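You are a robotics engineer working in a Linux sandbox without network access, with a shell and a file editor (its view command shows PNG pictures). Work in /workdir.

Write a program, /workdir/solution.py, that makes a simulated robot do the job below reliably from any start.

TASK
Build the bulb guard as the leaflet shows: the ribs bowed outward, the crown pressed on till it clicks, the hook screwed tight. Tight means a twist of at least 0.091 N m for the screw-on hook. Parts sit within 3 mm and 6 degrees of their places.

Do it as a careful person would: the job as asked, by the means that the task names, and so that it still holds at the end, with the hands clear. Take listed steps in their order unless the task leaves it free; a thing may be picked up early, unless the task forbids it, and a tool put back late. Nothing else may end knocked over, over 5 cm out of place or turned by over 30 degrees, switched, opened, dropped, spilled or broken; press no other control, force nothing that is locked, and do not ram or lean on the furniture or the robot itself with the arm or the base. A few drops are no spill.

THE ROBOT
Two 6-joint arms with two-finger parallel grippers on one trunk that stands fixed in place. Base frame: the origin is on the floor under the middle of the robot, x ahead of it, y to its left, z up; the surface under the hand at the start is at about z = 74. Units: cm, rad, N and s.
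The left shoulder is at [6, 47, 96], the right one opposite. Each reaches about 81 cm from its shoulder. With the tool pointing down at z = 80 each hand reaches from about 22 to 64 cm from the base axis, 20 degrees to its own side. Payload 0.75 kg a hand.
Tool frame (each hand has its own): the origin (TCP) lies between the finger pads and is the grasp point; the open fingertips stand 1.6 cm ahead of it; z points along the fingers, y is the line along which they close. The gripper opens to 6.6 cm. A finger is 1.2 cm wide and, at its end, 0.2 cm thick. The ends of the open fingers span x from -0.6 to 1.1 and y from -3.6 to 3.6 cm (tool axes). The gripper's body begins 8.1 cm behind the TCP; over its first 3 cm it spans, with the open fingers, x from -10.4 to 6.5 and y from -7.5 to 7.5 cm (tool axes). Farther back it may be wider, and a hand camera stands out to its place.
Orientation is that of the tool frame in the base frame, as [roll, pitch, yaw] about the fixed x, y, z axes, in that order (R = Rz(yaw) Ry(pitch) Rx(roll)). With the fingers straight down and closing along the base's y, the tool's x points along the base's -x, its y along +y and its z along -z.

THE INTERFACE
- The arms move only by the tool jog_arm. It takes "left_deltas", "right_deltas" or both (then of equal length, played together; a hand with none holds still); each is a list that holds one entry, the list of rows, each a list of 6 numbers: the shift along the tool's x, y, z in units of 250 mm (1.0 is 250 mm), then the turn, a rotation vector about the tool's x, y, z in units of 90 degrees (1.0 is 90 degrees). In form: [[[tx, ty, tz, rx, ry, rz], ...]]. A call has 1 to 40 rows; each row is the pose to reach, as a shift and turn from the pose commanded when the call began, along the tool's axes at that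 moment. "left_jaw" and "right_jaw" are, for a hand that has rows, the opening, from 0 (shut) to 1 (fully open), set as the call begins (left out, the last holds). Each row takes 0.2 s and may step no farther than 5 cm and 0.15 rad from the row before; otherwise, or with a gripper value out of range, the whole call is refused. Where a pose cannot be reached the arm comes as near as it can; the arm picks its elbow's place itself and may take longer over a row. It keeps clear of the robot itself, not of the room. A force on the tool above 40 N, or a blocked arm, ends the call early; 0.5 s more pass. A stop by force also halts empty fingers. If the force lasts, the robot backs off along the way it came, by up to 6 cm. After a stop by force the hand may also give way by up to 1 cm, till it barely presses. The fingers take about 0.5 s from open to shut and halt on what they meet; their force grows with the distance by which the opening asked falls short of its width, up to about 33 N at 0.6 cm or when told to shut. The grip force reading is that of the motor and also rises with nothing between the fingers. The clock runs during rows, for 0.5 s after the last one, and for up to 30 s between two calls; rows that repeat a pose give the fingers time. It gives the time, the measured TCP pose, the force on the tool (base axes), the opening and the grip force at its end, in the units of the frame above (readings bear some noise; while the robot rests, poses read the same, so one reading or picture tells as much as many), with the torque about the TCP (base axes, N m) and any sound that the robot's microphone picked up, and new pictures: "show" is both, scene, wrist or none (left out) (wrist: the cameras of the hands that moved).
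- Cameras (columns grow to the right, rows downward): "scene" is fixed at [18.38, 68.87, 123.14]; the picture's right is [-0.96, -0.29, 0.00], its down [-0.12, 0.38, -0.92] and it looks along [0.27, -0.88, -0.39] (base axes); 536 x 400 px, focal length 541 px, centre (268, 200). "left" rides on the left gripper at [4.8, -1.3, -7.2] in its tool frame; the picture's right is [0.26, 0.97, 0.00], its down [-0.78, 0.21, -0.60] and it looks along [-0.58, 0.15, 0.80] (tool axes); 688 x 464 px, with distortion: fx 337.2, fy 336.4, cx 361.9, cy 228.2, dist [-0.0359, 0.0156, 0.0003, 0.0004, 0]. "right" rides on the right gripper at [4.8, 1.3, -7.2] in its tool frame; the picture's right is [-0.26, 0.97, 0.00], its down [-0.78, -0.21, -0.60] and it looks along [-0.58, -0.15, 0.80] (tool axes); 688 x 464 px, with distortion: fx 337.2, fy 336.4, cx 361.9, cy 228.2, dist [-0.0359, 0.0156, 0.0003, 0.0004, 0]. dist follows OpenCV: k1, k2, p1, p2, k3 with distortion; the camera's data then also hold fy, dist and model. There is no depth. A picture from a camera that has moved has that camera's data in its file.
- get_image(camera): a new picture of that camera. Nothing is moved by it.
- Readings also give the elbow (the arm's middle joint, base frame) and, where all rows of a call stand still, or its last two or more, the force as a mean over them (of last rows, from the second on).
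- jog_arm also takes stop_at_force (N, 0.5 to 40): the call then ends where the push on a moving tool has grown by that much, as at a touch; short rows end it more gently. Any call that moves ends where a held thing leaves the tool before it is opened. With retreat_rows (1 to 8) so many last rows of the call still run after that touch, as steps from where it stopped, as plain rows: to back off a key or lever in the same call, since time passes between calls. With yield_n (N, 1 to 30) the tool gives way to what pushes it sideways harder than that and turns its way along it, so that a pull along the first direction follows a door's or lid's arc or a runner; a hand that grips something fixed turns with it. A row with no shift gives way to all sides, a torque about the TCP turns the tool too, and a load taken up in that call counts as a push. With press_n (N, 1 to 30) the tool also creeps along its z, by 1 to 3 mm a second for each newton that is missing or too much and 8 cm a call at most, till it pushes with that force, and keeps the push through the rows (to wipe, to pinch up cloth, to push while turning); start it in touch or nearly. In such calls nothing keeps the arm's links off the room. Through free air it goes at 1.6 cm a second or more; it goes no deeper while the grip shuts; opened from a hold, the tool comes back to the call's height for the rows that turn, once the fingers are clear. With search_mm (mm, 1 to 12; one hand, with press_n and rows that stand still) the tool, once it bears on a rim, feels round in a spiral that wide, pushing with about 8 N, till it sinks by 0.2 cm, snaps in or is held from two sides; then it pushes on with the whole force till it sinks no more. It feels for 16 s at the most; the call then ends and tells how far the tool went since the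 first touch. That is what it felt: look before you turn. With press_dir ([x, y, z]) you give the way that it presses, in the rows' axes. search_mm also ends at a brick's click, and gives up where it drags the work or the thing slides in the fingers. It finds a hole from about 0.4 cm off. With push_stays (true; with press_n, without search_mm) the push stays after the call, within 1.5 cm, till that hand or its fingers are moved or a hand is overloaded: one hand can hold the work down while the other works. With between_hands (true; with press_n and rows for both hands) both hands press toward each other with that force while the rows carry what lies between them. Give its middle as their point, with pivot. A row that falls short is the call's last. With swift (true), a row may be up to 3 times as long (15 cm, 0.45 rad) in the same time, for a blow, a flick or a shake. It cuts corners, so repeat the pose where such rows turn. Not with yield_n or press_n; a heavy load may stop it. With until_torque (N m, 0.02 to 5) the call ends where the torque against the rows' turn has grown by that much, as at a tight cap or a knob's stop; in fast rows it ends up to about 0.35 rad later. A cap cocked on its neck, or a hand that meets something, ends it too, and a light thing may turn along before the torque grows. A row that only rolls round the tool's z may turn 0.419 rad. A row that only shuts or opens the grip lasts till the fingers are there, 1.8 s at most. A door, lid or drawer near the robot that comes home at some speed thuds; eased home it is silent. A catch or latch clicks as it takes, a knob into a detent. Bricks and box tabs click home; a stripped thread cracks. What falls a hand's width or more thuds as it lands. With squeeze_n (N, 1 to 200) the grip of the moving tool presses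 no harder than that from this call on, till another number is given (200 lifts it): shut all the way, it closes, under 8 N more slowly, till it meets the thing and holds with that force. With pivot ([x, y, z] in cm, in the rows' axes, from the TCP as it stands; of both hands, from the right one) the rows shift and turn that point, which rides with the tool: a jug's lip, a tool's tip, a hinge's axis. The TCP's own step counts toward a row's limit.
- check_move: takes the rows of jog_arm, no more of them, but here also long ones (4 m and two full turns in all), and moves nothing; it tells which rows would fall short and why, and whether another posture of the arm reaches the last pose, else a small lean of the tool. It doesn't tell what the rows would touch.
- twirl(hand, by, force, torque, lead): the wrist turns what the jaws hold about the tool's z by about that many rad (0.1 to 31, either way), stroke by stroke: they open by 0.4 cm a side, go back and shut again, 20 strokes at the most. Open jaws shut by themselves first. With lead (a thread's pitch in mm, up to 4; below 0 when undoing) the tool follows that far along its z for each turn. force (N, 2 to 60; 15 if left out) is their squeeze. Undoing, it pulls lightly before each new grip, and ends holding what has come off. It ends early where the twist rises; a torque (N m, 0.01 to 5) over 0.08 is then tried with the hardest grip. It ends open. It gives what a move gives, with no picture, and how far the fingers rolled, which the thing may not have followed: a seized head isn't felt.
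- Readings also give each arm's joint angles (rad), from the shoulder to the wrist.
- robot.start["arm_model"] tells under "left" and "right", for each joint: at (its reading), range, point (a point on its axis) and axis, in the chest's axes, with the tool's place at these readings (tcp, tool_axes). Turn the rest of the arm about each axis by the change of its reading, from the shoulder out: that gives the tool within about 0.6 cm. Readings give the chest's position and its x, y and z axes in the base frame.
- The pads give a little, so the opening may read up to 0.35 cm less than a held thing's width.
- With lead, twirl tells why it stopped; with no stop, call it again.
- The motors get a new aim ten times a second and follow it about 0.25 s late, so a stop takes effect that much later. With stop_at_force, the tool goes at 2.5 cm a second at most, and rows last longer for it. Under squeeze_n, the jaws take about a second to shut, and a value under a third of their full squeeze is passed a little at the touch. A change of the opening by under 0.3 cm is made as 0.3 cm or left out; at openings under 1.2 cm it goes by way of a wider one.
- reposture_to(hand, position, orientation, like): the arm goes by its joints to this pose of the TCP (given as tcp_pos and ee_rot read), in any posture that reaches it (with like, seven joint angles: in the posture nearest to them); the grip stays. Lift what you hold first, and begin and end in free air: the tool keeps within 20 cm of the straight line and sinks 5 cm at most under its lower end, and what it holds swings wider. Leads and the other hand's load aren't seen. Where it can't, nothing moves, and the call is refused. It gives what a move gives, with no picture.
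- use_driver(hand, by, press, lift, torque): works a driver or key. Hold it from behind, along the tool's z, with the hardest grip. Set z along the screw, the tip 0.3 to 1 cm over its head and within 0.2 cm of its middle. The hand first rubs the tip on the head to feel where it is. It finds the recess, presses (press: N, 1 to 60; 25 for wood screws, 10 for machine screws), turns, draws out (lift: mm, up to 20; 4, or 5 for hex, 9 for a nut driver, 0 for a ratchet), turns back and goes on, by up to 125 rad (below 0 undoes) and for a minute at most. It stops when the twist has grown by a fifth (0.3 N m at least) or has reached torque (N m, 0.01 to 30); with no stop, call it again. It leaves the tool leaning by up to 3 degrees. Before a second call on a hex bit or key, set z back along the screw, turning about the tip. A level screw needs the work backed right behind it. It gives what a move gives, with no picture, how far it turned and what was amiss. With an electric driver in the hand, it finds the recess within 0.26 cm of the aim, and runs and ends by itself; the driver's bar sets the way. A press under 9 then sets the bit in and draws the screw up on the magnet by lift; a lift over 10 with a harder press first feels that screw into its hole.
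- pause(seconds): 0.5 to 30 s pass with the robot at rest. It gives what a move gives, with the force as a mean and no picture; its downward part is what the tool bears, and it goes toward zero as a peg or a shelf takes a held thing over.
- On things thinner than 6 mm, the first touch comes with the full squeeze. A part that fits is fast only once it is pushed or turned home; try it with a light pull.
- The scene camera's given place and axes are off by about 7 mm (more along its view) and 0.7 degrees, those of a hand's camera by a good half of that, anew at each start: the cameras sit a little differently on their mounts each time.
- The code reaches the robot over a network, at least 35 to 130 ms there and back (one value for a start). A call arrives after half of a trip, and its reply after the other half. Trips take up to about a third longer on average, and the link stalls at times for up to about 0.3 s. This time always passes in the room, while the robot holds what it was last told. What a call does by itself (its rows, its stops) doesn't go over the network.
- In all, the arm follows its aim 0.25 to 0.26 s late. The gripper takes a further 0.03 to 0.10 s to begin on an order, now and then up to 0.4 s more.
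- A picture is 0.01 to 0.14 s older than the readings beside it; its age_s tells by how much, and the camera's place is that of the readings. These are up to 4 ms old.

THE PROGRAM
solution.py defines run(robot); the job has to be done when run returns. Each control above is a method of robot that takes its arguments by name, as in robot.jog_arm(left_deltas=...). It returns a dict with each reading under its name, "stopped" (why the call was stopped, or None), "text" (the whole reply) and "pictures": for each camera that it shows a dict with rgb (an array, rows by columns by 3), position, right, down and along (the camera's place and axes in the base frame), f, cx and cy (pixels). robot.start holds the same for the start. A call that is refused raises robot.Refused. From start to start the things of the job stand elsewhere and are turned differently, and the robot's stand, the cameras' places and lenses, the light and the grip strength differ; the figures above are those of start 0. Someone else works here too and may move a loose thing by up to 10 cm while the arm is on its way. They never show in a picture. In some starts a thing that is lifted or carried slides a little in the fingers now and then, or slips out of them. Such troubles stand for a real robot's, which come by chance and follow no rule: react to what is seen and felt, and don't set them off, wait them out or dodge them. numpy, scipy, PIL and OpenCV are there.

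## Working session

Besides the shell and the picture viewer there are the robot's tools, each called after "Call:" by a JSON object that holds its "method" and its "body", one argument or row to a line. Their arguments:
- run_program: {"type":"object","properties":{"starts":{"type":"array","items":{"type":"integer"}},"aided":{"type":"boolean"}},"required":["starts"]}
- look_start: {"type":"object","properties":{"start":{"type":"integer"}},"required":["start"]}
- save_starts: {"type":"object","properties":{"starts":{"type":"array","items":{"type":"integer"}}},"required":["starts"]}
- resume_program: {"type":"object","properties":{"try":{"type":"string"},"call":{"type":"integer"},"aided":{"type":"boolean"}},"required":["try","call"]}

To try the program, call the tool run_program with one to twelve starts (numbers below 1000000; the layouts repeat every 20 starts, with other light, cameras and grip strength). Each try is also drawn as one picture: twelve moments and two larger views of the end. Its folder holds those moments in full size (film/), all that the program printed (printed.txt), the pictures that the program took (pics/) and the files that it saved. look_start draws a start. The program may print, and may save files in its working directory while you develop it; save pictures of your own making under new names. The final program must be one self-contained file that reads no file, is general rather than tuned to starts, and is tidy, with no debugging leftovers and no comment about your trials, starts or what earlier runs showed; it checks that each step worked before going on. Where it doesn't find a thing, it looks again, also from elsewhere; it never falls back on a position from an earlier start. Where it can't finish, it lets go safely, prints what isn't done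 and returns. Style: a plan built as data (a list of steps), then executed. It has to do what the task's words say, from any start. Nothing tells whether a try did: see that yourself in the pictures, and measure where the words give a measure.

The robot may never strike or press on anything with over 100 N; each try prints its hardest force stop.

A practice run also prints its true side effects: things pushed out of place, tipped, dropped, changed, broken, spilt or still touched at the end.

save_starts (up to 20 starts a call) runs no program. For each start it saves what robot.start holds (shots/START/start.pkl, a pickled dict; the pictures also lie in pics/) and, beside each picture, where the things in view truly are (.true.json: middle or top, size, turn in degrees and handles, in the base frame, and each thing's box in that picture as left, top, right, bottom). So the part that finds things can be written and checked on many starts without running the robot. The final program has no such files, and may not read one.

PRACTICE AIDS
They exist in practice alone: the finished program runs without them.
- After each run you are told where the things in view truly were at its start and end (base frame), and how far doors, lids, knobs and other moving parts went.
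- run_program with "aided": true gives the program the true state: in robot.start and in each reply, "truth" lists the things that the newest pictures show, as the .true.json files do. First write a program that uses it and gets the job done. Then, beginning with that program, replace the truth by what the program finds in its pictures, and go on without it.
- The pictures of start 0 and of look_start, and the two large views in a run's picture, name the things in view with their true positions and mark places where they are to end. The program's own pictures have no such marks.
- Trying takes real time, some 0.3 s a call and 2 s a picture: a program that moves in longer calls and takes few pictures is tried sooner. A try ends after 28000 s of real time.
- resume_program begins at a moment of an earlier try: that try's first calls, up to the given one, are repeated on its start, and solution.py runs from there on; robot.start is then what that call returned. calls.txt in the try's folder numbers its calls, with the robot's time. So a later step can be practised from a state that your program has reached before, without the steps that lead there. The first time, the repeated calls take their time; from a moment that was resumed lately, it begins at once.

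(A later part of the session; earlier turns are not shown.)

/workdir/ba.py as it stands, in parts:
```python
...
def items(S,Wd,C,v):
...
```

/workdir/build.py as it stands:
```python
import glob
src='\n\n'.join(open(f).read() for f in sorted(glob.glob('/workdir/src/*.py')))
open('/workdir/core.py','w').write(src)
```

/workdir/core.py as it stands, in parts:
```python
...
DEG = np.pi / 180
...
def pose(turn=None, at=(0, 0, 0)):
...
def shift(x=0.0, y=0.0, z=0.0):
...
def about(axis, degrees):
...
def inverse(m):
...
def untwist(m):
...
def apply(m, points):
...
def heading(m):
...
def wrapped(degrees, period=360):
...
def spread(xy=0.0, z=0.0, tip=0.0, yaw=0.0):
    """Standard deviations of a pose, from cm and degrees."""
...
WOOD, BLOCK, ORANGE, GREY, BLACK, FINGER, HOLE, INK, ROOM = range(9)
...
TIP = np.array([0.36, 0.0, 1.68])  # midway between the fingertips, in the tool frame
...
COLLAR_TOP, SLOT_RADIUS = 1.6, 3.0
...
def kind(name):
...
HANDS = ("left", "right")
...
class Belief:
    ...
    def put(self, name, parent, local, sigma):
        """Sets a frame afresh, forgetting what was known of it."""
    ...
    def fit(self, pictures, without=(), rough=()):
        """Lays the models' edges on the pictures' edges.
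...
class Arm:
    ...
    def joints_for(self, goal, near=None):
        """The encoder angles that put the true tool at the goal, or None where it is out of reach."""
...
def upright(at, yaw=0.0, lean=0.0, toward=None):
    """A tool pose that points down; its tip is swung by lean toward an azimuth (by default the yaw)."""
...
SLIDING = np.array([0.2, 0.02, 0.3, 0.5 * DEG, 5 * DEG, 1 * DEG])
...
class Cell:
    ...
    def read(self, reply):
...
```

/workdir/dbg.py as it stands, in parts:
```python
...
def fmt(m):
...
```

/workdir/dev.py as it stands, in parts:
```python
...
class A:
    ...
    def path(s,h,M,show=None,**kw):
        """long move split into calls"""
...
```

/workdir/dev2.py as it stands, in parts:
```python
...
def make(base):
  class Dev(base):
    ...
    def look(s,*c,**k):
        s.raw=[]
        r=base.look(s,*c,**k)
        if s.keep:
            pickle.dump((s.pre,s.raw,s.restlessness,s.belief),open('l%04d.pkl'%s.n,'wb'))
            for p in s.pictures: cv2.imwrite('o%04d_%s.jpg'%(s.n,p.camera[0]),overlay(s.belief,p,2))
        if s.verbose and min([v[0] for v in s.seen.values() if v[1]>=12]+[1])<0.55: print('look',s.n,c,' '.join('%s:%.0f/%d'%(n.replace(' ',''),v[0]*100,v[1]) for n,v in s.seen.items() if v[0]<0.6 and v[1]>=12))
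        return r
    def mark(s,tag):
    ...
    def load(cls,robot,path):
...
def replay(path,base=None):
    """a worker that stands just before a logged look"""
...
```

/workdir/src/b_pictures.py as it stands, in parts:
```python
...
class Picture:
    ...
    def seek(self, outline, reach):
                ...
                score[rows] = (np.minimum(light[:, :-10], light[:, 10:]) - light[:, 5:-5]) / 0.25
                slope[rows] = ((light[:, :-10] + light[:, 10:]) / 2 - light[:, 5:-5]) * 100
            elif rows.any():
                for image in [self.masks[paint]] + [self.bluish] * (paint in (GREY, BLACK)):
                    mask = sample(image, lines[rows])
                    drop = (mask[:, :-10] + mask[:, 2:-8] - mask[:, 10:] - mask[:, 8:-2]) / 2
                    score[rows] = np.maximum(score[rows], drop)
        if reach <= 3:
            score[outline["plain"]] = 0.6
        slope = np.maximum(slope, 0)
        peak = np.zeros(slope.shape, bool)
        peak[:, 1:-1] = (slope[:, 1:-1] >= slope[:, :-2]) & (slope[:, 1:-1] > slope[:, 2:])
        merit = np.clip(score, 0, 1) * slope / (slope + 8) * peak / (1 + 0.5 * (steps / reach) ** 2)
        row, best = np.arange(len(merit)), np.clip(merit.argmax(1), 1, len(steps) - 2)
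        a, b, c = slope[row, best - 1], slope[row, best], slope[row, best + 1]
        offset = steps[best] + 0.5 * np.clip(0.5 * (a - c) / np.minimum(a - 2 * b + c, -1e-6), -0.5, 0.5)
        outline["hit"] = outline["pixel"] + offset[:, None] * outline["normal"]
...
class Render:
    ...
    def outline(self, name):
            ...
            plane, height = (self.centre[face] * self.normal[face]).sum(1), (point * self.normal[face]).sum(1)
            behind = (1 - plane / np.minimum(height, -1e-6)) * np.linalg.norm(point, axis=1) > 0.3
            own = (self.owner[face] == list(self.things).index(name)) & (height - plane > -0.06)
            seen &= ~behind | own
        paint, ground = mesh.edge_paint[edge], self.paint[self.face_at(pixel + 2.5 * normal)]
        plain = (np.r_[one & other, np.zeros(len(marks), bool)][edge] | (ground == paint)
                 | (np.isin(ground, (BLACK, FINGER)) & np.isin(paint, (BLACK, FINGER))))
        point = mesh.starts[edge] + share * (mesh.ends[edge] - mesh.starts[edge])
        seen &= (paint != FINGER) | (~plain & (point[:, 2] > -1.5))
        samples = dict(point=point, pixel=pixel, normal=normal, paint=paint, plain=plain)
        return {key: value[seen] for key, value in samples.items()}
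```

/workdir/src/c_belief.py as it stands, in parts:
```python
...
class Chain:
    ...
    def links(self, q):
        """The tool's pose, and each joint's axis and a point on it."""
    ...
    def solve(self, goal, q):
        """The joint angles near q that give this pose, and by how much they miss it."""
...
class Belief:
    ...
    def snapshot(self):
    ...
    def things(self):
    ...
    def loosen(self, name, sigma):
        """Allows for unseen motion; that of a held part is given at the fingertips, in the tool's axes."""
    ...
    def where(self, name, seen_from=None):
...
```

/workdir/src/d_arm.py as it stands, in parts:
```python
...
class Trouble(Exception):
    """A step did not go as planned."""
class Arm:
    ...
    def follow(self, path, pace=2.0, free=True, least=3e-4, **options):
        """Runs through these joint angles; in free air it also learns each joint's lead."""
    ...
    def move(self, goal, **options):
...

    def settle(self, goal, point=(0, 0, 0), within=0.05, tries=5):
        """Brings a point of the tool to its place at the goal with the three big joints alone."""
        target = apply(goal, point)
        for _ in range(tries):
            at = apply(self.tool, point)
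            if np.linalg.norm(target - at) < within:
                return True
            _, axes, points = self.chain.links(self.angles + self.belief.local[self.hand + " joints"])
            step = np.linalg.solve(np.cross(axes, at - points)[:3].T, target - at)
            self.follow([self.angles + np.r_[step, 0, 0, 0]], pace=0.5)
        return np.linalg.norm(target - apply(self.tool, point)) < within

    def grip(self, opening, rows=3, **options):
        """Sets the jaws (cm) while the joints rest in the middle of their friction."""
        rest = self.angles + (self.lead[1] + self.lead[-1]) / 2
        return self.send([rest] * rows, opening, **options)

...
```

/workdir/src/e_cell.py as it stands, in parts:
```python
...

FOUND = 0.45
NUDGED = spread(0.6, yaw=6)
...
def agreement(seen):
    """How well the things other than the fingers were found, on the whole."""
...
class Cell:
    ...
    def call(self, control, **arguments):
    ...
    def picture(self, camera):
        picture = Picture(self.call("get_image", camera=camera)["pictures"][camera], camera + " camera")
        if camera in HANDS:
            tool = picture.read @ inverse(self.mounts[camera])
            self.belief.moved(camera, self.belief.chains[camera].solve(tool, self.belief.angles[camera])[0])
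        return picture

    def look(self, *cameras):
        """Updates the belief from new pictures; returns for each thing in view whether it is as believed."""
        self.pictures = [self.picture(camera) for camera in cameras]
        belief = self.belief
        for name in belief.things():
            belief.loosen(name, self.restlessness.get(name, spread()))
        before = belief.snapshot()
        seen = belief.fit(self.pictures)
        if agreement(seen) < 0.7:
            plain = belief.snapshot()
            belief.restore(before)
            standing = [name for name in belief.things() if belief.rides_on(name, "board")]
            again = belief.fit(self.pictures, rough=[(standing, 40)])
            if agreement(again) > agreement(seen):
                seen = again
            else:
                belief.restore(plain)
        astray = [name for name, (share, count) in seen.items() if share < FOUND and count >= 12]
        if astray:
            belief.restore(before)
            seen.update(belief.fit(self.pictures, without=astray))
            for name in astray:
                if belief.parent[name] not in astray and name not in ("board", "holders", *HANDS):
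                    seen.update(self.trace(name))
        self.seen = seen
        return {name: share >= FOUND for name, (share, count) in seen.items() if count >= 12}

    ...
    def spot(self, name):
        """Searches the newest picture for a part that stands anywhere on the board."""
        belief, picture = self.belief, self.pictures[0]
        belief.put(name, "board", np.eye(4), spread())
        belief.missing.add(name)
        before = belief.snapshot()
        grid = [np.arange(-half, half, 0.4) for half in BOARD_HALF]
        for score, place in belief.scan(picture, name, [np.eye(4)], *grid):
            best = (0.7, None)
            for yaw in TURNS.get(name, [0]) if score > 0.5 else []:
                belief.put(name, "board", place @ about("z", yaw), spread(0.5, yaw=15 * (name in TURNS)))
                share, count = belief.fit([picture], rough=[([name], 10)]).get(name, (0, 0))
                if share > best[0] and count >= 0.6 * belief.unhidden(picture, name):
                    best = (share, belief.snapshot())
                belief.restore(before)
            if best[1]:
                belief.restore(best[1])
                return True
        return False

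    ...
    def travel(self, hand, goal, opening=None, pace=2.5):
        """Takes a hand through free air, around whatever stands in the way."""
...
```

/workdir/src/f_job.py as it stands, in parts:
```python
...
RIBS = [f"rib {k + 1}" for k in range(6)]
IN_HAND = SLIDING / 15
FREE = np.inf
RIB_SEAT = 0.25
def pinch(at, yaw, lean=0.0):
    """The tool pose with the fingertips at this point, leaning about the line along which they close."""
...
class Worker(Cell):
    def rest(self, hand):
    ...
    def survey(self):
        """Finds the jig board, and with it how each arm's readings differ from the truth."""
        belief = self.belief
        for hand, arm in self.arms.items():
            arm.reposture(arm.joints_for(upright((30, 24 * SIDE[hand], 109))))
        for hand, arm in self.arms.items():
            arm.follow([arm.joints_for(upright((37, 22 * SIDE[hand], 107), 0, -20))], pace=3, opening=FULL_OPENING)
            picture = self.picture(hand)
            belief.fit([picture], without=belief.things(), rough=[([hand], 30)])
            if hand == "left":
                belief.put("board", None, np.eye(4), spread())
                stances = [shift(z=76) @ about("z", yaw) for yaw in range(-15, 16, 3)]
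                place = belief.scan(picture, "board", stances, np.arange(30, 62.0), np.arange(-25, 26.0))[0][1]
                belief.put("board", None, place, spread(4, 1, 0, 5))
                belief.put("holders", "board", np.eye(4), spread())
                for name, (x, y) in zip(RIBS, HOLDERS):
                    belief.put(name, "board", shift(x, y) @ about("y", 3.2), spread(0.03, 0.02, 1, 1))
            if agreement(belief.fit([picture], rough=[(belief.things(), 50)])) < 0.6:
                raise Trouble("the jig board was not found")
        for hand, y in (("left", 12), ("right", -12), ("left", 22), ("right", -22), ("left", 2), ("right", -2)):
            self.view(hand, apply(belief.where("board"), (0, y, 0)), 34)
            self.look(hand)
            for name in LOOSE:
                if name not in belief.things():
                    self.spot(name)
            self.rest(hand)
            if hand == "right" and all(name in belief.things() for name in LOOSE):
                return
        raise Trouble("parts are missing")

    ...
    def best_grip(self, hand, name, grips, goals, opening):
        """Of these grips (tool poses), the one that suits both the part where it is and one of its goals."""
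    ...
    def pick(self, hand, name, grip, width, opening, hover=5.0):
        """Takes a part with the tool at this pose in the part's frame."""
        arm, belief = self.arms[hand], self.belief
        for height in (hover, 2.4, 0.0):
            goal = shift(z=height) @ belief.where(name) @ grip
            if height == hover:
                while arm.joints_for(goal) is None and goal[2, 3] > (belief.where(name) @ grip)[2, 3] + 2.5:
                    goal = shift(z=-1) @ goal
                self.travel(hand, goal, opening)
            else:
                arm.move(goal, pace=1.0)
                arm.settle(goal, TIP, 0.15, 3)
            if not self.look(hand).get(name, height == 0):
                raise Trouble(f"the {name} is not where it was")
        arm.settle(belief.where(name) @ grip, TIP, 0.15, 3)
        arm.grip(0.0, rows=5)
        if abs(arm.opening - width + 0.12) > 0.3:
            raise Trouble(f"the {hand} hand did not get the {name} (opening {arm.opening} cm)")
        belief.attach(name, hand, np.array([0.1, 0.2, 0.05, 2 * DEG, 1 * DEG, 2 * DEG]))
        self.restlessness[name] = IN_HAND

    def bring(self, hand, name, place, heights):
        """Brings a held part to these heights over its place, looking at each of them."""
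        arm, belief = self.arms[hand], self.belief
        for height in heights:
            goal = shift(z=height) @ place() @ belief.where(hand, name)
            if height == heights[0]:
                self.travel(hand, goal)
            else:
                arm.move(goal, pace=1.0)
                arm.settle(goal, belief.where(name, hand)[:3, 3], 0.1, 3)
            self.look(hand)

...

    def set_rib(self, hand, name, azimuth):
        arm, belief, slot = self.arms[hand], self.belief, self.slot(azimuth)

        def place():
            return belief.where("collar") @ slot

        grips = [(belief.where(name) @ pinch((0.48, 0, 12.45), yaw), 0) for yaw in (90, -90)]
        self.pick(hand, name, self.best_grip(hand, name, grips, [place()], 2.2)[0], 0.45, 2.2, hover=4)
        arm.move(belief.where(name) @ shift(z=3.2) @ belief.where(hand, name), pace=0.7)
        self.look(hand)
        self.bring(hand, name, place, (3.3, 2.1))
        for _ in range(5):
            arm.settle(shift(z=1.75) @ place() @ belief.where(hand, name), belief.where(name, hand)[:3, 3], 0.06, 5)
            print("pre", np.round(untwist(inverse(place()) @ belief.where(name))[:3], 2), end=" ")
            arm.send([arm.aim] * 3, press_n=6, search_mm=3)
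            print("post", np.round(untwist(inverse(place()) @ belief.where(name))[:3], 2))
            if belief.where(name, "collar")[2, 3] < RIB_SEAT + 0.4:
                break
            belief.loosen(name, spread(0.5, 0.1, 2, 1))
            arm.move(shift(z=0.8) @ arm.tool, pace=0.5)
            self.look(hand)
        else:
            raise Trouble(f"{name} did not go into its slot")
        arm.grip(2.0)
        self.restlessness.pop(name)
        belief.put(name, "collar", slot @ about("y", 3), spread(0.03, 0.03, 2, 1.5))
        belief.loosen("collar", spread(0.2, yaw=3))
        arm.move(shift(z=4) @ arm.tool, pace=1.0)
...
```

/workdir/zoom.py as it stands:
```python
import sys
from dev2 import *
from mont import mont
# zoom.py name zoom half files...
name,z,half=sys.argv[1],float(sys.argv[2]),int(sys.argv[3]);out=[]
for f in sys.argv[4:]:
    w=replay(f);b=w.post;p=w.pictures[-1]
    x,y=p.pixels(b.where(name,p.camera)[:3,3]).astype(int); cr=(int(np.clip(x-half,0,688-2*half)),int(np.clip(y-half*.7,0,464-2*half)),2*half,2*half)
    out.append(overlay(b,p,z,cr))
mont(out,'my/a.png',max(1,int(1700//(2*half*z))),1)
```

```bash
cd /workdir && python3 - <<'EOF'
p='src/d_arm.py'; s=open(p).read()
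a=s.index('    def settle(self'); e=s.index('    def grip(self')
s=s[:a]+'''    def nudge(self, point, target, **options):
        """Moves a point of the tool a short way to a target with the three big joints alone."""
        at = apply(self.tool, point)
        _, axes, points = self.chain.links(self.angles + self.belief.local[self.hand + " joints"])
        step = np.linalg.solve(np.cross(axes, at - points)[:3].T, target - at)
        return self.follow([self.angles + np.r_[step, 0, 0, 0]], **options)

    def settle(self, point, target, within=0.1, tries=3):
        for _ in range(tries):
            if np.linalg.norm(target - apply(self.tool, point)) > within:
                self.nudge(point, target, pace=0.5)

'''+s[e:]
open(p,'w').write(s)
p='src/f_job.py'; s=open(p).read()
s=s.replace('arm.settle(goal, TIP, 0.15, 3)','arm.settle(TIP, apply(goal, TIP), 0.15)').replace('arm.settle(belief.where(name) @ grip, TIP, 0.15, 3)','arm.settle(TIP, apply(belief.where(name) @ grip, TIP), 0.15)')
s=s.replace('arm.settle(goal, belief.where(name, hand)[:3, 3], 0.1, 3)','arm.settle(belief.where(name, hand)[:3, 3], place()[:3, 3] + [0, 0, height])')
a=s.index('    def set_rib(')
s=s[:a]+'''    def sink(self, hand, name, place, depth, tries=30):
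        """Touches a held part down lightly on its opening, again and again, till it slides in by this depth."""
        arm, belief = self.arms[hand], self.belief

        def height():
            return (inverse(place()) @ belief.where(name))[2, 3]

        for attempt in range(tries):
            foot, reached = belief.where(name, hand)[:3, 3], depth
            arm.settle(foot, apply(place(), (0, 0, depth + 0.3)))
            while reached > -0.1:
                arm.nudge(foot, apply(place(), (0, 0, max(reached - 0.35, -0.2))), pace=0.2, free=False)
                if height() > reached - 0.15:
                    break
                reached = height()
            print(np.round(untwist(inverse(place()) @ belief.where(name))[:3], 2), end=" ")
            self.look(hand)
            if height() < 0.25:
                return
        raise Trouble(f"the {name} did not go in")

    def set_rib(self, hand, name, azimuth):
        arm, belief, slot = self.arms[hand], self.belief, self.slot(azimuth)

        def place():
            return belief.where("collar") @ slot

        self.pick(hand, name, pinch((0.75, 0, 11.2), 0), 1.0, 3.0)
        arm.move(belief.where(name) @ shift(z=3.2) @ belief.where(hand, name), pace=0.7)
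        self.look(hand)
        self.bring(hand, name, place, (3.4, 2.1))
        self.restlessness["collar"] = spread(0.05, yaw=0.5)
        self.sink(hand, name, place, COLLAR_TOP - RIB_SEAT)
        arm.grip(1.9)
        self.restlessness.pop(name)
        belief.put(name, "collar", slot @ about("y", 2.7), spread(0.03, 0.03, 1.5, 1.5))
        arm.move(shift(z=4.5) @ arm.tool, pace=1.0)
        self.look(hand)
        self.restlessness.pop("collar")
'''
open(p,'w').write(s)
EOF
python3 build.py
cat > solution.py <<'EOF'
import sys; sys.path.insert(0,'/workdir')
from dev2 import *
def run(robot):
    w=make(Worker).load(robot,'/workdir/runs/014_start2/mark_bush.pkl'); b=w.belief
    for h,names,azs in (('left',RIBS[:3],(30,90,150)),('right',RIBS[3:],(-30,-90,-150))):
        for n,az in zip(names,azs):
            w.set_rib(h,n,az); print('\n',n,fmt(inverse(w.slot(az))@b.where(n,'collar')),'%.2f %d'%w.seen.get(n),fmt(b.where('collar','board')))
            assert w.seen[n][0]>.4
        w.rest(h)
        w.mark(h)
EOF
```

```text
(no output)
```

Call:
{"method": "resume_program", "body": {
  "try": "014_start2",
  "call": 68
}}

```text
start 2: the program crashed; ended at 471 s after 205 calls; force stops 0; side effects: none; picture: runs/020_start2/film.png
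truly, at the start (base frame, cm): guard collar middle [43.1, -0.6, 76.9], turned -92.0 degrees; holder bush middle [36.0, 12.6, 77.3], turned -92.0 degrees; curved guard rib middle [39.4, 20.0, 82.9], turned -2.0 degrees; curved guard rib middle [39.6, 26.2, 82.9], turned -2.0 degrees; curved guard rib middle [39.8, 32.4, 82.9], turned -2.0 degrees; curved guard rib middle [37.2, -21.0, 82.9], turned -2.0 degrees; curved guard rib middle [37.0, -27.2, 82.9], turned -2.0 degrees; curved guard rib middle [36.9, -33.4, 82.9], turned -2.0 degrees; guard hoop middle [51.1, 18.1, 76.8], turned -92.0 degrees; guard crown middle [51.1, -17.9, 77.7], turned -92.0 degrees; screw-on hook middle [35.7, -13.0, 78.9], turned -92.0 degrees; bulb guard jig board middle [43.1, -0.6, 75.6], turned -92.0 degrees; bulb guard leaflet middle [73.3, 5.2, 87.3], turned -93.0 degrees
truly, at the end (base frame, cm): guard collar middle [32.2, 0.6, 76.9], turned -88.0 degrees; holder bush middle [32.3, 0.6, 77.7], turned 32.0 degrees; curved guard rib middle [36.2, 3.1, 83.1], turned 32.0 degrees; curved guard rib middle [32.1, 5.2, 83.1], turned 92.0 degrees; curved guard rib middle [28.1, 2.7, 83.1], turned 152.0 degrees; curved guard rib middle [36.3, -1.6, 83.1], turned -28.0 degrees; curved guard rib middle [32.4, -4.1, 83.1], turned -88.0 degrees; curved guard rib middle [28.3, -1.9, 83.1], turned -148.0 degrees; guard hoop middle [51.1, 18.1, 76.8], turned -92.0 degrees; guard crown middle [51.1, -17.9, 77.7], turned -92.0 degrees; screw-on hook middle [35.7, -13.0, 78.9], turned -92.0 degrees; bulb guard jig board middle [43.1, -0.6, 75.6], turned -92.0 degrees
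[ 0.   -0.1   1.33] [-0.03  0.03 -0.06] 
 rib 1 [-0.00 0.00 -0.00 | 1.4 2.8 0.2] 0.93 55 [-11.00 0.98 0.00 | 0.0 -0.0 33.3]
[-0.05 -0.05  0.37] [-0.22 -0.17  1.38] look 131 ('left',) rib1:55/89 collar:53/139
[-0.12 -0.11 -0.07] look 139 ('left',) rib1:47/116
look 142 ('left',) rib1:49/68 collar:55/100

 rib 2 [0.00 -0.01 -0.00 | 0.3 2.6 0.1] 0.88 68 [-10.95 1.11 0.00 | 0.0 -0.0 33.8]
look 154 ('left',) rib3:59/117 left:33/107
look 159 ('left',) rib3:57/115 left:28/107
[-0.11  0.12  1.24] look 163 ('left',) rib3:55/113 left:27/107
[-0.11  0.12 -0.07] look 170 ('left',) rib3:50/107 left:31/107
look 173 ('left',) left:37/164

 rib 3 [-0.00 -0.01 0.00 | 0.0 2.6 0.1] 0.66 65 [-10.86 1.09 0.00 | 0.0 -0.0 34.6]
MARK left 175
look 190 ('right',) rib1:51/80
[0.01 0.09 1.22] look 195 ('right',) rib1:48/94
[0.02 0.14 1.31] [-0.    0.14 -0.1 ] look 208 ('right',) rib1:45/125

 rib 4 [0.00 -0.01 0.00 | 0.0 2.6 -0.0] 0.94 54 [-10.75 1.00 -0.00 | 0.0 -0.0 34.8]
[ 0.09 -0.08 -0.18] look 237 ('right',) collar:54/89

 rib 5 [0.00 0.00 -0.00 | -0.2 2.5 0.1] 0.83 65 [-10.81 0.95 0.00 | 0.0 -0.0 34.0]
look 250 ('right',) rib3:36/107 rib6:34/94 collar:56/109 right:38/118
look 254 ('right',) rib3:35/113 rib6:29/93 collar:52/116 right:38/117
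[-0.1  -0.1   1.26] look 257 ('right',) rib3:21/70 rib6:30/87 collar:48/125 bush:52/96 right:42/117
[-0.12  0.03  1.31] look 262 ('right',) rib3:43/70 rib6:34/82 collar:34/181 bush:56/102 right:43/117
[-0.04 -0.05 -0.1 ] look 270 ('right',) rib6:33/81 collar:52/122 bush:59/101 hook:55/67 right:42/135
look 273 ('right',) rib3:34/58 rib6:30/57 collar:50/110 right:43/159

 rib 6 [0.00 -0.00 0.00 | 0.0 2.7 0.0] 0.30 57 [-10.93 0.90 -0.00 | 0.0 -0.0 34.1]
Traceback (most recent call last):
  File "solution.py", line 8, in run
    assert w.seen[n][0]>.4
           ^^^^^^^^^^^^^^^
AssertionError
```

```bash
cd /workdir && python3 mont.py my/a.png 2 0.62 runs/020_start2/o0{163,195,262,273}_*.jpg
```

```text
(no output)
```

View /workdir/my/a.png

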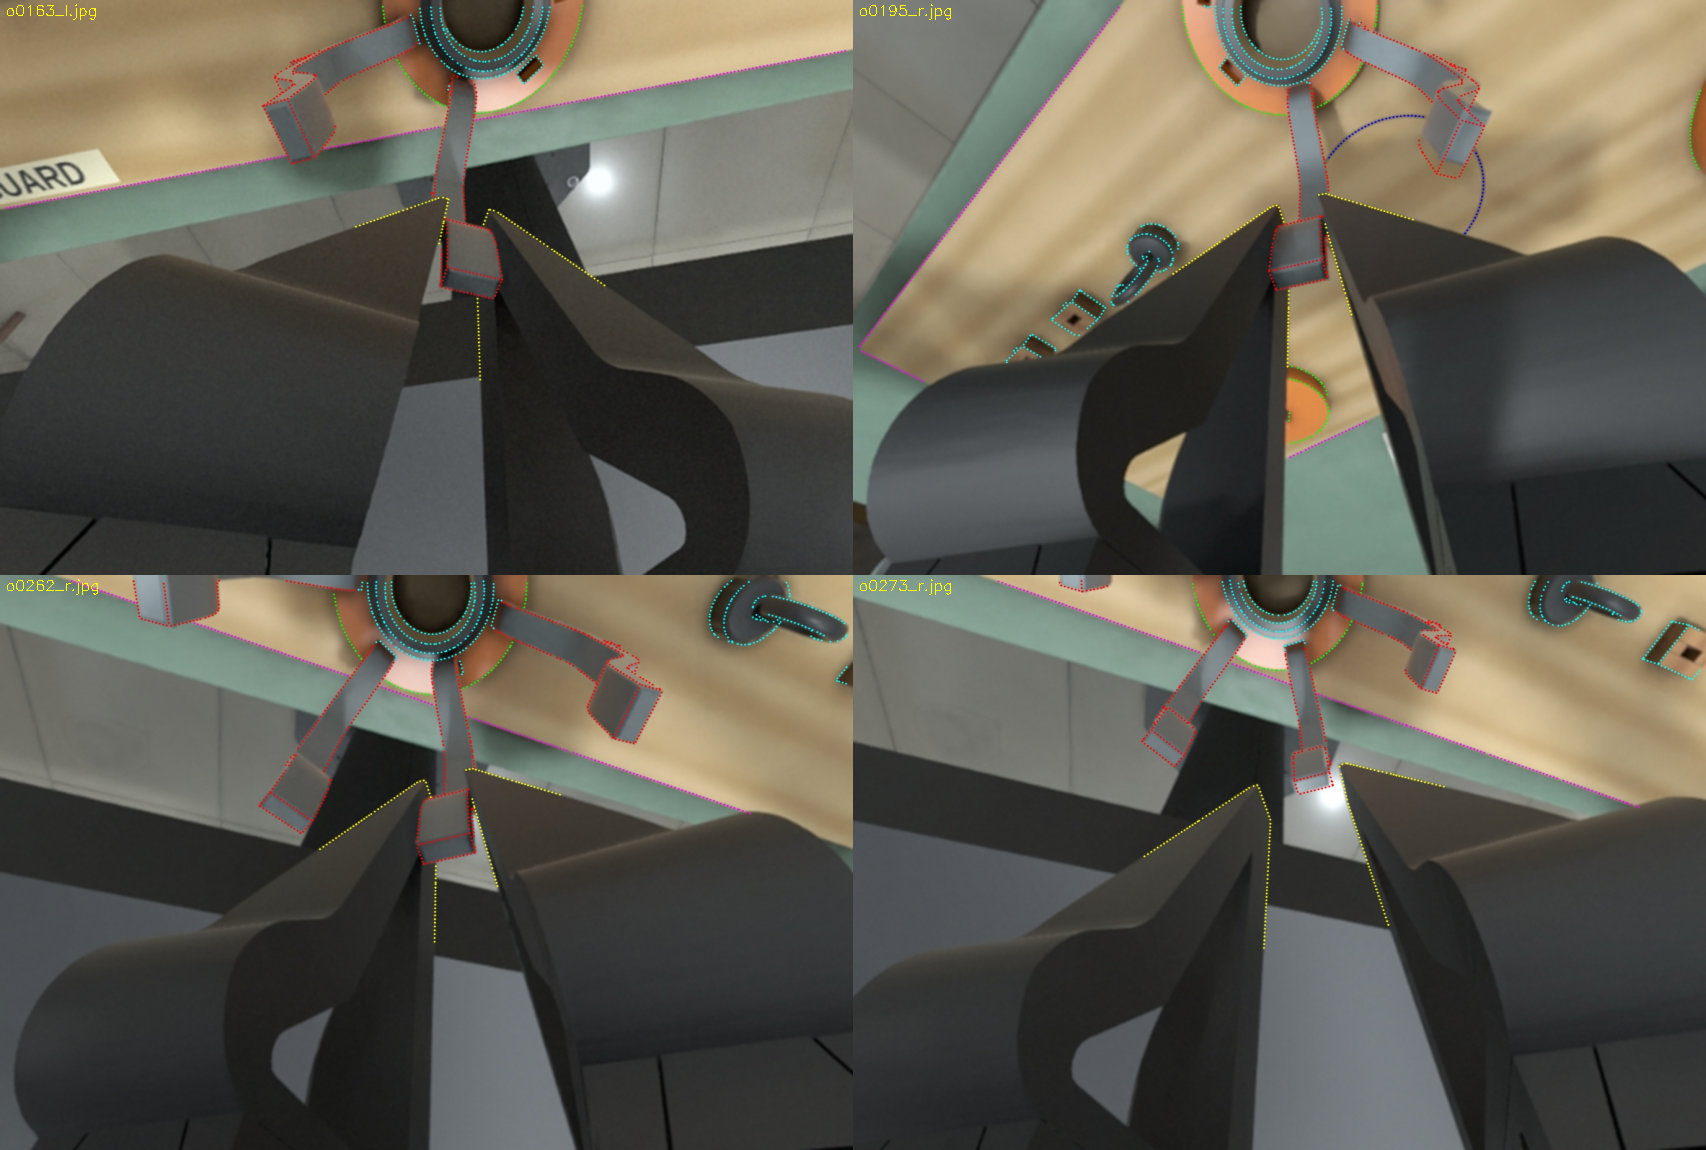

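```bash
cd /workdir && cat > bench.py <<'EOF'
from dev2 import *
import glob,sys
rng=np.random.default_rng(0)
fs=sorted(glob.glob(sys.argv[1]))[::int(sys.argv[2])]
T={};F={}
for f in fs:
    w=replay(f); b=w.post; snap=b.snapshot()
    for n in b.things():
        if kind(n)=='rib' and b.parent[n]=='collar': b.loosen(n,spread(0,0,1,0))
    s=b.fit(w.pictures)
    for n,(sh,c) in s.items():
        if c>=12: T.setdefault(kind(n) if n not in HANDS else 'hand',[]).append(sh)
    for n in b.things():
        if n in('board','holders') or b.parent[n]=='collar': continue
        a=rng.uniform(0,6.28); r=rng.uniform(.7,2); b.local[n]=b.local[n]@shift(r*np.cos(a),r*np.sin(a)); b.loosen(n,spread(.05,0,0,.5))
    s=b.fit(w.pictures)
    for n,(sh,c) in s.items():
        if c>=12 and n not in('board','holders')+HANDS: F.setdefault(kind(n),[]).append(sh)
for k in T: print('%-8s true min/10/50 %s'%(k,np.percentile(T[k],[0,10,50])),' false 50/90/max',np.percentile(F[k],[50,90,100]) if k in F else '')
EOF
python3 bench.py 'runs/020_start2/l0*.pkl' 2
sed -i 's/            score\[outline\["plain"\]\] = 0.6/            score = np.maximum(score, np.where(outline["plain"], 0.6, 0.35)[:, None])/' src/b_pictures.py; python3 build.py; python3 bench.py 'runs/020_start2/l0*.pkl' 2
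```

```text
board    true min/10/50 [0.95 0.99 1.  ]  false 50/90/max 
holders  true min/10/50 [0.73 0.76 0.84]  false 50/90/max 
rib      true min/10/50 [0.19 0.49 0.84]  false 50/90/max [0.01 0.18 0.35]
hoop     true min/10/50 [0.89 0.9  0.95]  false 50/90/max [0.02 0.11 0.16]
hand     true min/10/50 [0.28 0.41 0.94]  false 50/90/max 
collar   true min/10/50 [0.54 0.57 0.69]  false 50/90/max [0.02 0.05 0.09]
bush     true min/10/50 [0.52 0.58 0.63]  false 50/90/max [0.05 0.08 0.16]
crown    true min/10/50 [0.73 0.82 1.  ]  false 50/90/max [0.05 0.09 0.13]
hook     true min/10/50 [0.54 0.61 0.68]  false 50/90/max [0.06 0.08 0.12]
board    true min/10/50 [0.95 0.99 1.  ]  false 50/90/max 
holders  true min/10/50 [0.79 0.82 0.88]  false 50/90/max 
rib      true min/10/50 [0.34 0.83 0.93]  false 50/90/max [0.12 0.37 0.62]
hoop     true min/10/50 [0.9  0.91 0.96]  false 50/90/max [0.27 0.38 0.52]
hand     true min/10/50 [0.79 0.96 1.  ]  false 50/90/max 
collar   true min/10/50 [0.9  0.94 0.98]  false 50/90/max [0.16 0.26 0.33]
bush     true min/10/50 [0.8  0.84 0.92]  false 50/90/max [0.21 0.31 0.33]
crown    true min/10/50 [0.91 0.93 1.  ]  false 50/90/max [0.2  0.74 0.77]
hook     true min/10/50 [0.68 0.69 0.75]  false 50/90/max [0.16 0.26 0.36]
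```

```bash
cd /workdir && python3 - <<'EOF'
p='src/e_cell.py'; s=open(p).read()
s=s.replace('FOUND = 0.45','FOUND = 0.6').replace('agreement(seen) < 0.7','agreement(seen) < 0.8').replace('best = (0.7, None)','best = (0.8, None)')
open(p,'w').write(s)
p='src/f_job.py'; s=open(p).read()
s=s.replace('rough=[(belief.things(), 50)])) < 0.6','rough=[(belief.things(), 50)])) < 0.7')
s=s.replace('''        self.restlessness.pop(name)
        belief.put(name, "collar"''','''        self.restlessness[name] = spread(tip=0.4)
        belief.put(name, "collar"''')
s=s.replace('''            print(np.round(untwist(inverse(place()) @ belief.where(name))[:3], 2), end=" ")\n''','')
s+='''
    def set_hoop(self, hand):
        arm, belief = self.arms[hand], self.belief
        gap = heading(belief.where("collar") @ self.slot(90)) + 30
        turn = wrapped(gap - heading(belief.where("board")), 60)
        centre = belief.where("hoop")[:3, 3]
        grips = [(shift(*centre) @ about("z", gap - turn + 60 * k) @ pinch((5.74, 0, 0.7), yaw), abs(k))
                 for k in (0, 1, -1, 2, -2) for yaw in (90, -90)]
        level = belief.where("hoop", "board")[:3, :3]
        goals = [belief.where("collar") @ shift(z=15) @ about("z", 60 * k) @ pose(level) for k in range(6)]
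        grip, goal = self.best_grip(hand, "hoop", grips, goals, 2.4)
        place = inverse(belief.where("collar")) @ goal @ shift(z=-15)
        self.pick(hand, "hoop", grip, 0.38, 2.4)
        arm.move(shift(z=3) @ arm.tool, pace=1.0)
        self.look(hand)
        self.bring(hand, "hoop", lambda: belief.where("collar") @ place, (15.8, 12.0, 10.3, 9.0))
'''
open(p,'w').write(s)
EOF
sed -i 's/<0.55: print/<0.6: print/' dev2.py
python3 build.py
cat > solution.py <<'EOF'
import sys; sys.path.insert(0,'/workdir')
from dev2 import *
def run(robot):
    w=make(Worker).load(robot,'/workdir/runs/020_start2/mark_left.pkl'); b=w.belief
    for n in RIBS[:3]: w.restlessness[n]=spread(tip=.4)
    for h,names,azs in (('right',RIBS[3:],(-30,-90,-150)),):
        for n,az in zip(names,azs):
            w.set_rib(h,n,az); print(n,fmt(inverse(w.slot(az))@b.where(n,'collar')),'%.2f %d'%w.seen.get(n),fmt(b.where('collar','board')))
        w.rest(h)
        w.mark('ribs')
    h='left';a=w.arms[h]
    w.set_hoop(h); print(fmt(b.where('hoop','collar')),fmt(b.where('hoop',h)),a.opening)
    a.grip(1.0); w.restlessness.pop('hoop'); b.put('hoop','collar',shift(z=7.03),spread(.1,.5,2,0))
    a.move(shift(z=7)@a.tool,pace=1); w.look(h); print(fmt(b.where('hoop','collar')),w.seen['hoop'])
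    w.rest(h); w.mark('hoop')
    h='right';a=w.arms[h]
    c=b.where('crown')[:3,3]
    grips=[(shift(*c)@pinch((0,0,1.45),yaw,lean),abs(lean)/20) for yaw in range(0,360,15) for lean in (0,15,-15)]
    g,goal=w.best_grip(h,'crown',grips,[b.where('crown')],4.2)
    w.pick(h,'crown',g,2.38,4.2); a.move(shift(z=3)@a.tool,pace=1); w.look(h); print(a.opening,fmt(b.where('crown',h)))
    w.mark('crown')
    w.travel(h,upright((38,-20,104),50))
    for lean in (50,90,105):
        q=a.joints_for(upright((28,-5,108),95,lean)); print(lean,q)
        if q is not None: a.follow([q]); w.call('get_image',camera='scene')
EOF
```

```text
(no output)
```

Call:
{"method": "resume_program", "body": {
  "try": "020_start2",
  "call": 175
}}

```text
start 2: the program crashed; ended at 464 s after 138 calls; force stops 0; side effects: guard rib4 is still touched; picture: runs/021_start2/film.png
truly, at the start (base frame, cm): guard collar middle [43.1, -0.6, 76.9], turned -92.0 degrees; holder bush middle [36.0, 12.6, 77.3], turned -92.0 degrees; curved guard rib middle [39.4, 20.0, 82.9], turned -2.0 degrees; curved guard rib middle [39.6, 26.2, 82.9], turned -2.0 degrees; curved guard rib middle [39.8, 32.4, 82.9], turned -2.0 degrees; curved guard rib middle [37.2, -21.0, 82.9], turned -2.0 degrees; curved guard rib middle [37.0, -27.2, 82.9], turned -2.0 degrees; curved guard rib middle [36.9, -33.4, 82.9], turned -2.0 degrees; guard hoop middle [51.1, 18.1, 76.8], turned -92.0 degrees; guard crown middle [51.1, -17.9, 77.7], turned -92.0 degrees; screw-on hook middle [35.7, -13.0, 78.9], turned -92.0 degrees; bulb guard jig board middle [43.1, -0.6, 75.6], turned -92.0 degrees; bulb guard leaflet middle [73.3, 5.2, 87.3], turned -93.0 degrees
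truly, at the end (base frame, cm): guard collar middle [32.3, 0.7, 76.9], turned -89.0 degrees; holder bush middle [32.3, 0.6, 77.7], turned 31.0 degrees; curved guard rib middle [36.2, 3.1, 83.1], turned 31.0 degrees; curved guard rib middle [32.1, 5.3, 83.1], turned 91.0 degrees; curved guard rib middle [28.2, 2.9, 83.1], turned 151.0 degrees; curved guard rib middle [36.6, -1.1, 84.6], turned -27.0 degrees; curved guard rib middle [37.0, -27.2, 82.9], turned -2.0 degrees; curved guard rib middle [36.9, -33.4, 82.9], turned -2.0 degrees; guard hoop middle [51.1, 18.1, 76.8], turned -92.0 degrees; guard crown middle [51.1, -17.9, 77.7], turned -92.0 degrees; screw-on hook middle [35.7, -13.0, 78.9], turned -92.0 degrees; bulb guard jig board middle [43.1, -0.6, 75.6], turned -92.0 degrees; bulb guard leaflet middle [73.3, 5.2, 87.3], turned -93.0 degrees
Traceback (most recent call last):
  File "solution.py", line 8, in run
    w.set_rib(h,n,az); print(n,fmt(inverse(w.slot(az))@b.where(n,'collar')),'%.2f %d'%w.seen.get(n),fmt(b.where('collar','board')))
    ~~~~~~~~~^^^^^^^^
  File "/workdir/core.py", line 1127, in set_rib
    self.sink(hand, name, place, COLLAR_TOP - RIB_SEAT)
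    ~~~~~~~~~^^^^^^^^^^^^^^^^^^^^^^^^^^^^^^^^^^^^^^^^^^
  File "/workdir/core.py", line 1114, in sink
    raise Trouble(f"the {name} did not go in")
core.Trouble: the rib 4 did not go in
```

```bash
cd /workdir && cat > t5.py <<'EOF'
from dev2 import *
import glob,sys
n=sys.argv[2]; az=float(sys.argv[3])
for f in sorted(glob.glob(sys.argv[1])):
    pre,raw,rest,b=pickle.load(open(f,'rb')); p=pickle.loads(pre)
    h=b.parent[n]
    if h not in HANDS: continue
    sl=lambda b: b.where('collar')@about('z',60*round((az-heading(b.where('collar')))/60))@shift(3,0,1.6)
    print(f[-8:-4],'pre',fmt(inverse(sl(p))@p.where(n))[:19],'foot',fmt(inverse(sl(b))@b.where(n)),'hand',fmt(b.where(n,h))[:18],fmt(b.where('collar','board'))[:13])
EOF
python3 t5.py 'runs/021_start2/l0*.pkl' 'rib 4' -30 | awk 'NR<14 || NR%3==0'; python3 zoom.py 'rib 4' 4 70 $(ls runs/021_start2/l0*.pkl | sed -n '5p;6p;7p;9p;20p;30p')
```

```text
0184 pre [9.74 -18.08 1.25 | foot [9.75 -17.91 1.17 | -1.2 3.5 25.4] hand [0.98 0.09 12.81 | [-10.86 1.09 
0186 pre [-0.08 -0.19 1.85 | foot [0.09 -0.13 1.88 | -0.3 0.2 0.2] hand [0.95 0.08 12.82 | [-10.86 1.07 
0191 pre [0.04 -0.01 0.64 |  foot [0.02 -0.04 0.62 | -0.1 0.2 -0.4] hand [0.96 0.08 12.83 | [-10.86 1.07 
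0196 pre [-0.06 -0.12 -0.04  foot [-0.23 -0.15 -0.05 | -0.8 1.1 -0.4] hand [1.13 0.02 12.87 | [-10.86 1.08 
0201 pre [-0.11 -0.00 -0.13  foot [-0.12 0.00 -0.12 | -0.7 1.6 -0.6] hand [1.16 0.00 12.87 | [-10.87 1.07 
0204 pre [0.00 0.01 -0.05 |  foot [-0.02 0.09 -0.05 | -0.8 1.8 -0.1] hand [1.19 -0.01 12.88  [-10.88 1.02 
0207 pre [-0.03 0.05 -0.05 | foot [-0.03 0.05 -0.05 | -0.8 1.8 0.1] hand [1.18 -0.02 12.88  [-10.89 1.02 
0210 pre [0.01 0.08 -0.06 |  foot [-0.03 0.07 -0.05 | -0.9 1.9 0.2] hand [1.20 -0.03 12.88  [-10.89 1.01 
0213 pre [-0.01 0.09 -0.05 | foot [-0.02 0.07 -0.05 | -0.8 2.0 0.3] hand [1.22 -0.03 12.89  [-10.88 1.02 
0216 pre [-0.00 0.01 -0.05 | foot [-0.02 0.03 -0.05 | -0.9 2.2 0.3] hand [1.24 -0.04 12.89  [-10.89 1.02 
0219 pre [-0.00 -0.04 -0.05  foot [-0.01 -0.05 -0.05 | -1.1 2.3 0.4] hand [1.25 -0.04 12.89  [-10.89 1.02 
0222 pre [0.02 0.06 -0.06 |  foot [-0.00 0.05 -0.06 | -1.0 2.4 0.5] hand [1.27 -0.05 12.90  [-10.89 1.02 
0227 pre [-0.00 0.05 -0.07 | foot [-0.01 0.03 -0.06 | -1.1 2.4 0.6] hand [1.28 -0.05 12.90  [-10.88 1.03 
0234 pre [-0.00 0.17 -0.05 | foot [-0.03 0.20 -0.06 | -1.0 2.6 0.4] hand [1.30 -0.06 12.90  [-10.88 1.02 
0247 pre [0.01 -0.13 -0.06 | foot [0.01 -0.14 -0.05 | -2.0 2.5 0.4] hand [1.31 -0.07 12.91  [-10.88 1.04 
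0262 pre [0.01 -0.01 -0.07 | foot [0.00 -0.02 -0.05 | -2.4 2.3 0.6] hand [1.30 -0.06 12.91  [-10.88 1.04 
0275 pre [0.00 0.14 -0.04 |  foot [0.01 0.15 -0.05 | -2.6 2.5 0.6] hand [1.32 -0.06 12.91  [-10.88 1.04 
0287 pre [0.00 0.08 -0.05 |  foot [0.01 0.08 -0.05 | -3.1 2.5 0.8] hand [1.33 -0.05 12.91  [-10.88 1.05 
0298 pre [0.01 0.19 -0.06 |  foot [0.01 0.21 -0.05 | -3.2 2.5 1.7] hand [1.33 -0.04 12.91  [-10.91 1.00 
0313 pre [-0.03 -0.05 -0.05  foot [-0.02 -0.04 -0.04 | -4.3 2.4 2.0] hand [1.31 -0.05 12.91  [-10.90 1.00 
```

View /workdir/my/a.png

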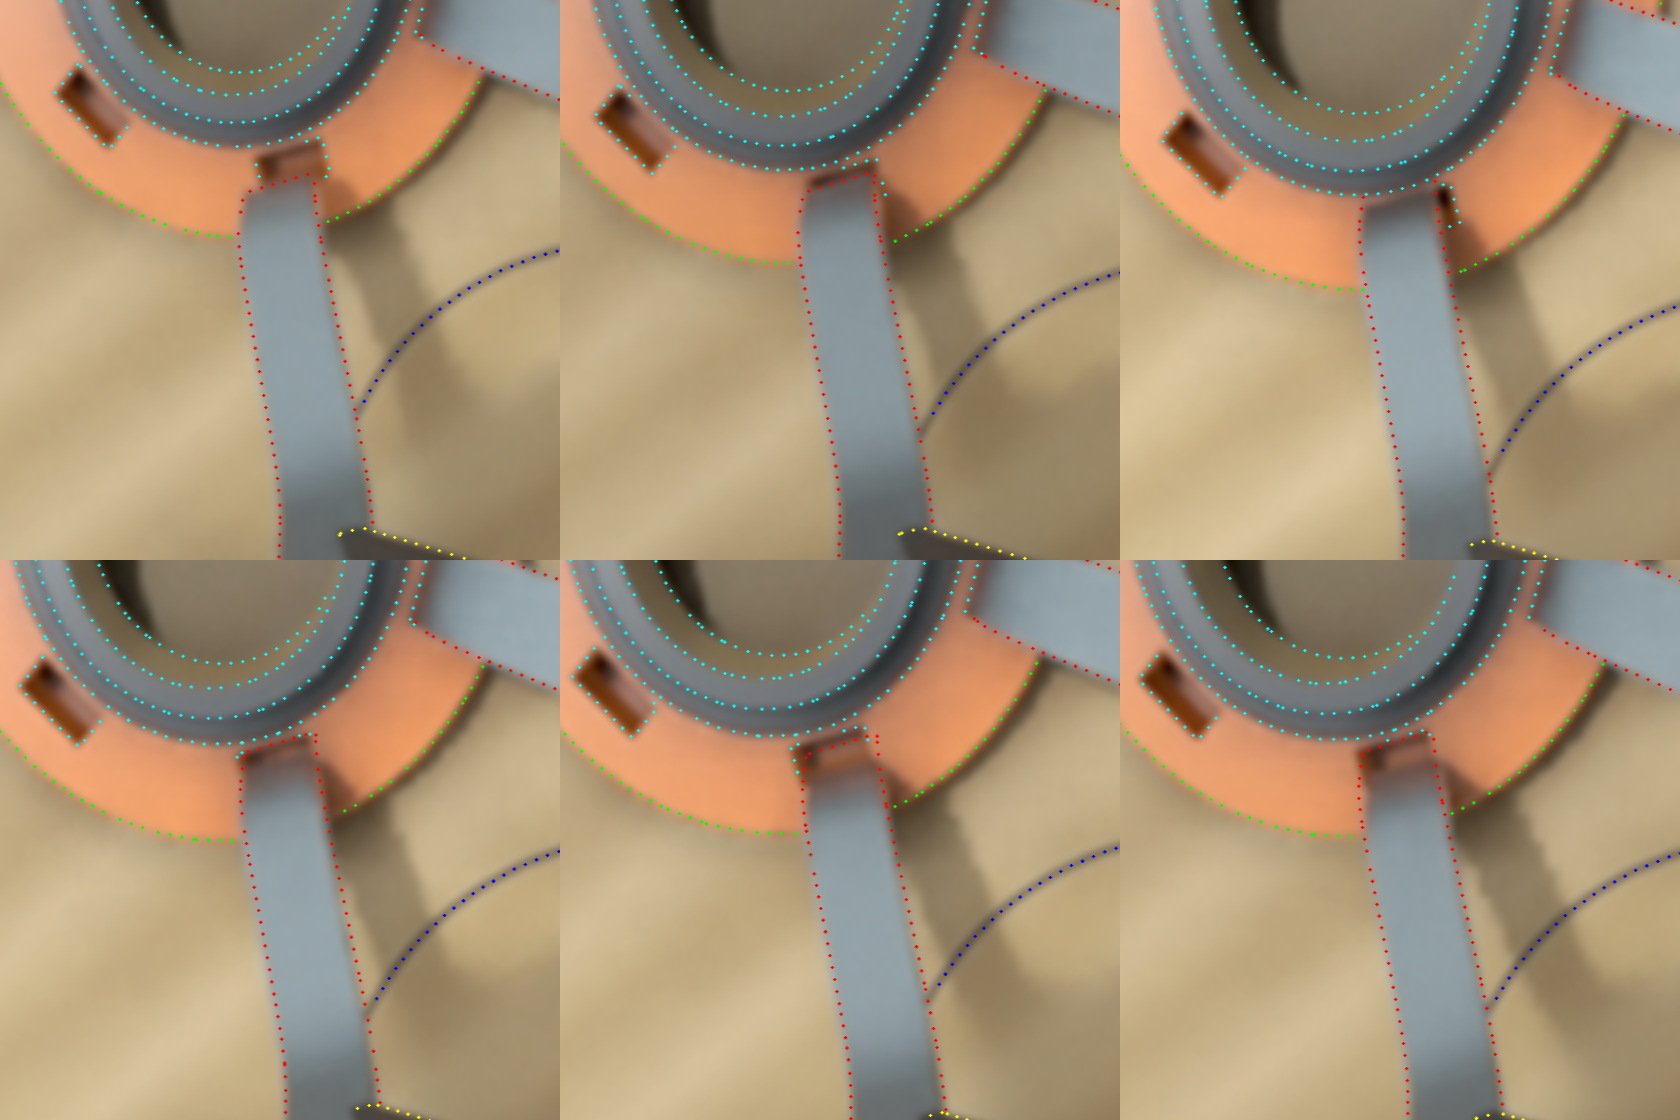

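```bash
cd /workdir && python3 - <<'EOF'
p='src/b_pictures.py'; s=open(p).read()
s=s.replace('''        seen &= (paint != FINGER) | (~plain & (point[:, 2] > -1.5))
''','''        seen &= (paint != FINGER) | (~plain & (point[:, 2] > -1.5))
        # A rib's foot is easily taken for the edge of a slot, so it counts only against plain wood.
        seen &= (paint != GREY) | (point[:, 2] > 0.02) | (ground == WOOD)
''')
open(p,'w').write(s)
p='src/f_job.py'; s=open(p).read()
a=s.index('    def sink('); e=s.index('    def set_hoop(')
s=s[:a]+'''    def sink(self, hand, name, place, depth, attempts):
        """Touches a held part down lightly around its opening till it slides in by this depth."""
        arm, belief = self.arms[hand], self.belief

        def height():
            return (inverse(place()) @ belief.where(name))[2, 3]

        for attempt in attempts:
            foot, reached = belief.where(name, hand)[:3, 3], depth
            x, y = 0.03 * np.sqrt(attempt) * np.array([np.cos(2.4 * attempt), np.sin(2.4 * attempt)])
            arm.move(place() @ shift(x, y, depth + 0.4) @ belief.where(hand, name), pace=0.5, free=False)
            arm.settle(foot, apply(place(), (x, y, depth + 0.3)))
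            while reached > -0.1:
                arm.nudge(foot, apply(place(), (x, y, max(reached - 0.35, -0.2))), pace=0.2, free=False)
                if height() > reached - 0.15:
                    break
                reached = height()
            print(np.round(untwist(inverse(place()) @ belief.where(name))[:3], 2), end=" ")
            self.look(hand)
            if height() < 0.25:
                return True
        return False

    def set_rib(self, hand, name, azimuth):
        arm, belief, slot = self.arms[hand], self.belief, self.slot(azimuth)

        def place():
            return belief.where("collar") @ slot

        over_wood = belief.where("board") @ shift(2.2, 0, 3.0) @ shift(*belief.where(name, "board")[:3, 3])
        self.pick(hand, name, pinch((0.75, 0, 11.2), 0), 1.0, 3.0)
        arm.move(belief.where(name) @ shift(z=2.6) @ belief.where(hand, name), pace=0.7)
        for attempts in np.split(np.arange(24), 4):
            self.travel(hand, over_wood @ belief.where(hand, name))
            belief.loosen(name, SLIDING / 3)
            self.look(hand)
            self.bring(hand, name, place, (3.4, 2.1))
            self.restlessness["collar"] = spread(0.05, yaw=0.5)
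            if self.sink(hand, name, place, COLLAR_TOP - RIB_SEAT, attempts):
                break
            arm.move(shift(z=2.5) @ arm.tool, pace=0.7)
        else:
            raise Trouble(f"{name} did not go into its slot")
        arm.grip(1.9)
        self.restlessness[name] = spread(tip=0.4)
        belief.put(name, "collar", slot @ about("y", 2.7), spread(0.03, 0.03, 1.5, 1.5))
        arm.move(shift(z=4.5) @ arm.tool, pace=1.0)
        self.look(hand)
        self.restlessness.pop("collar")

'''+s[e:]
s=s.replace('IN_HAND = SLIDING / 15','IN_HAND = np.array([0.01, 0.003, 0.02, 0.05 * DEG, 0.05 * DEG, 0.1 * DEG])')
open(p,'w').write(s)
EOF
python3 build.py
```

```text
(no output)
```

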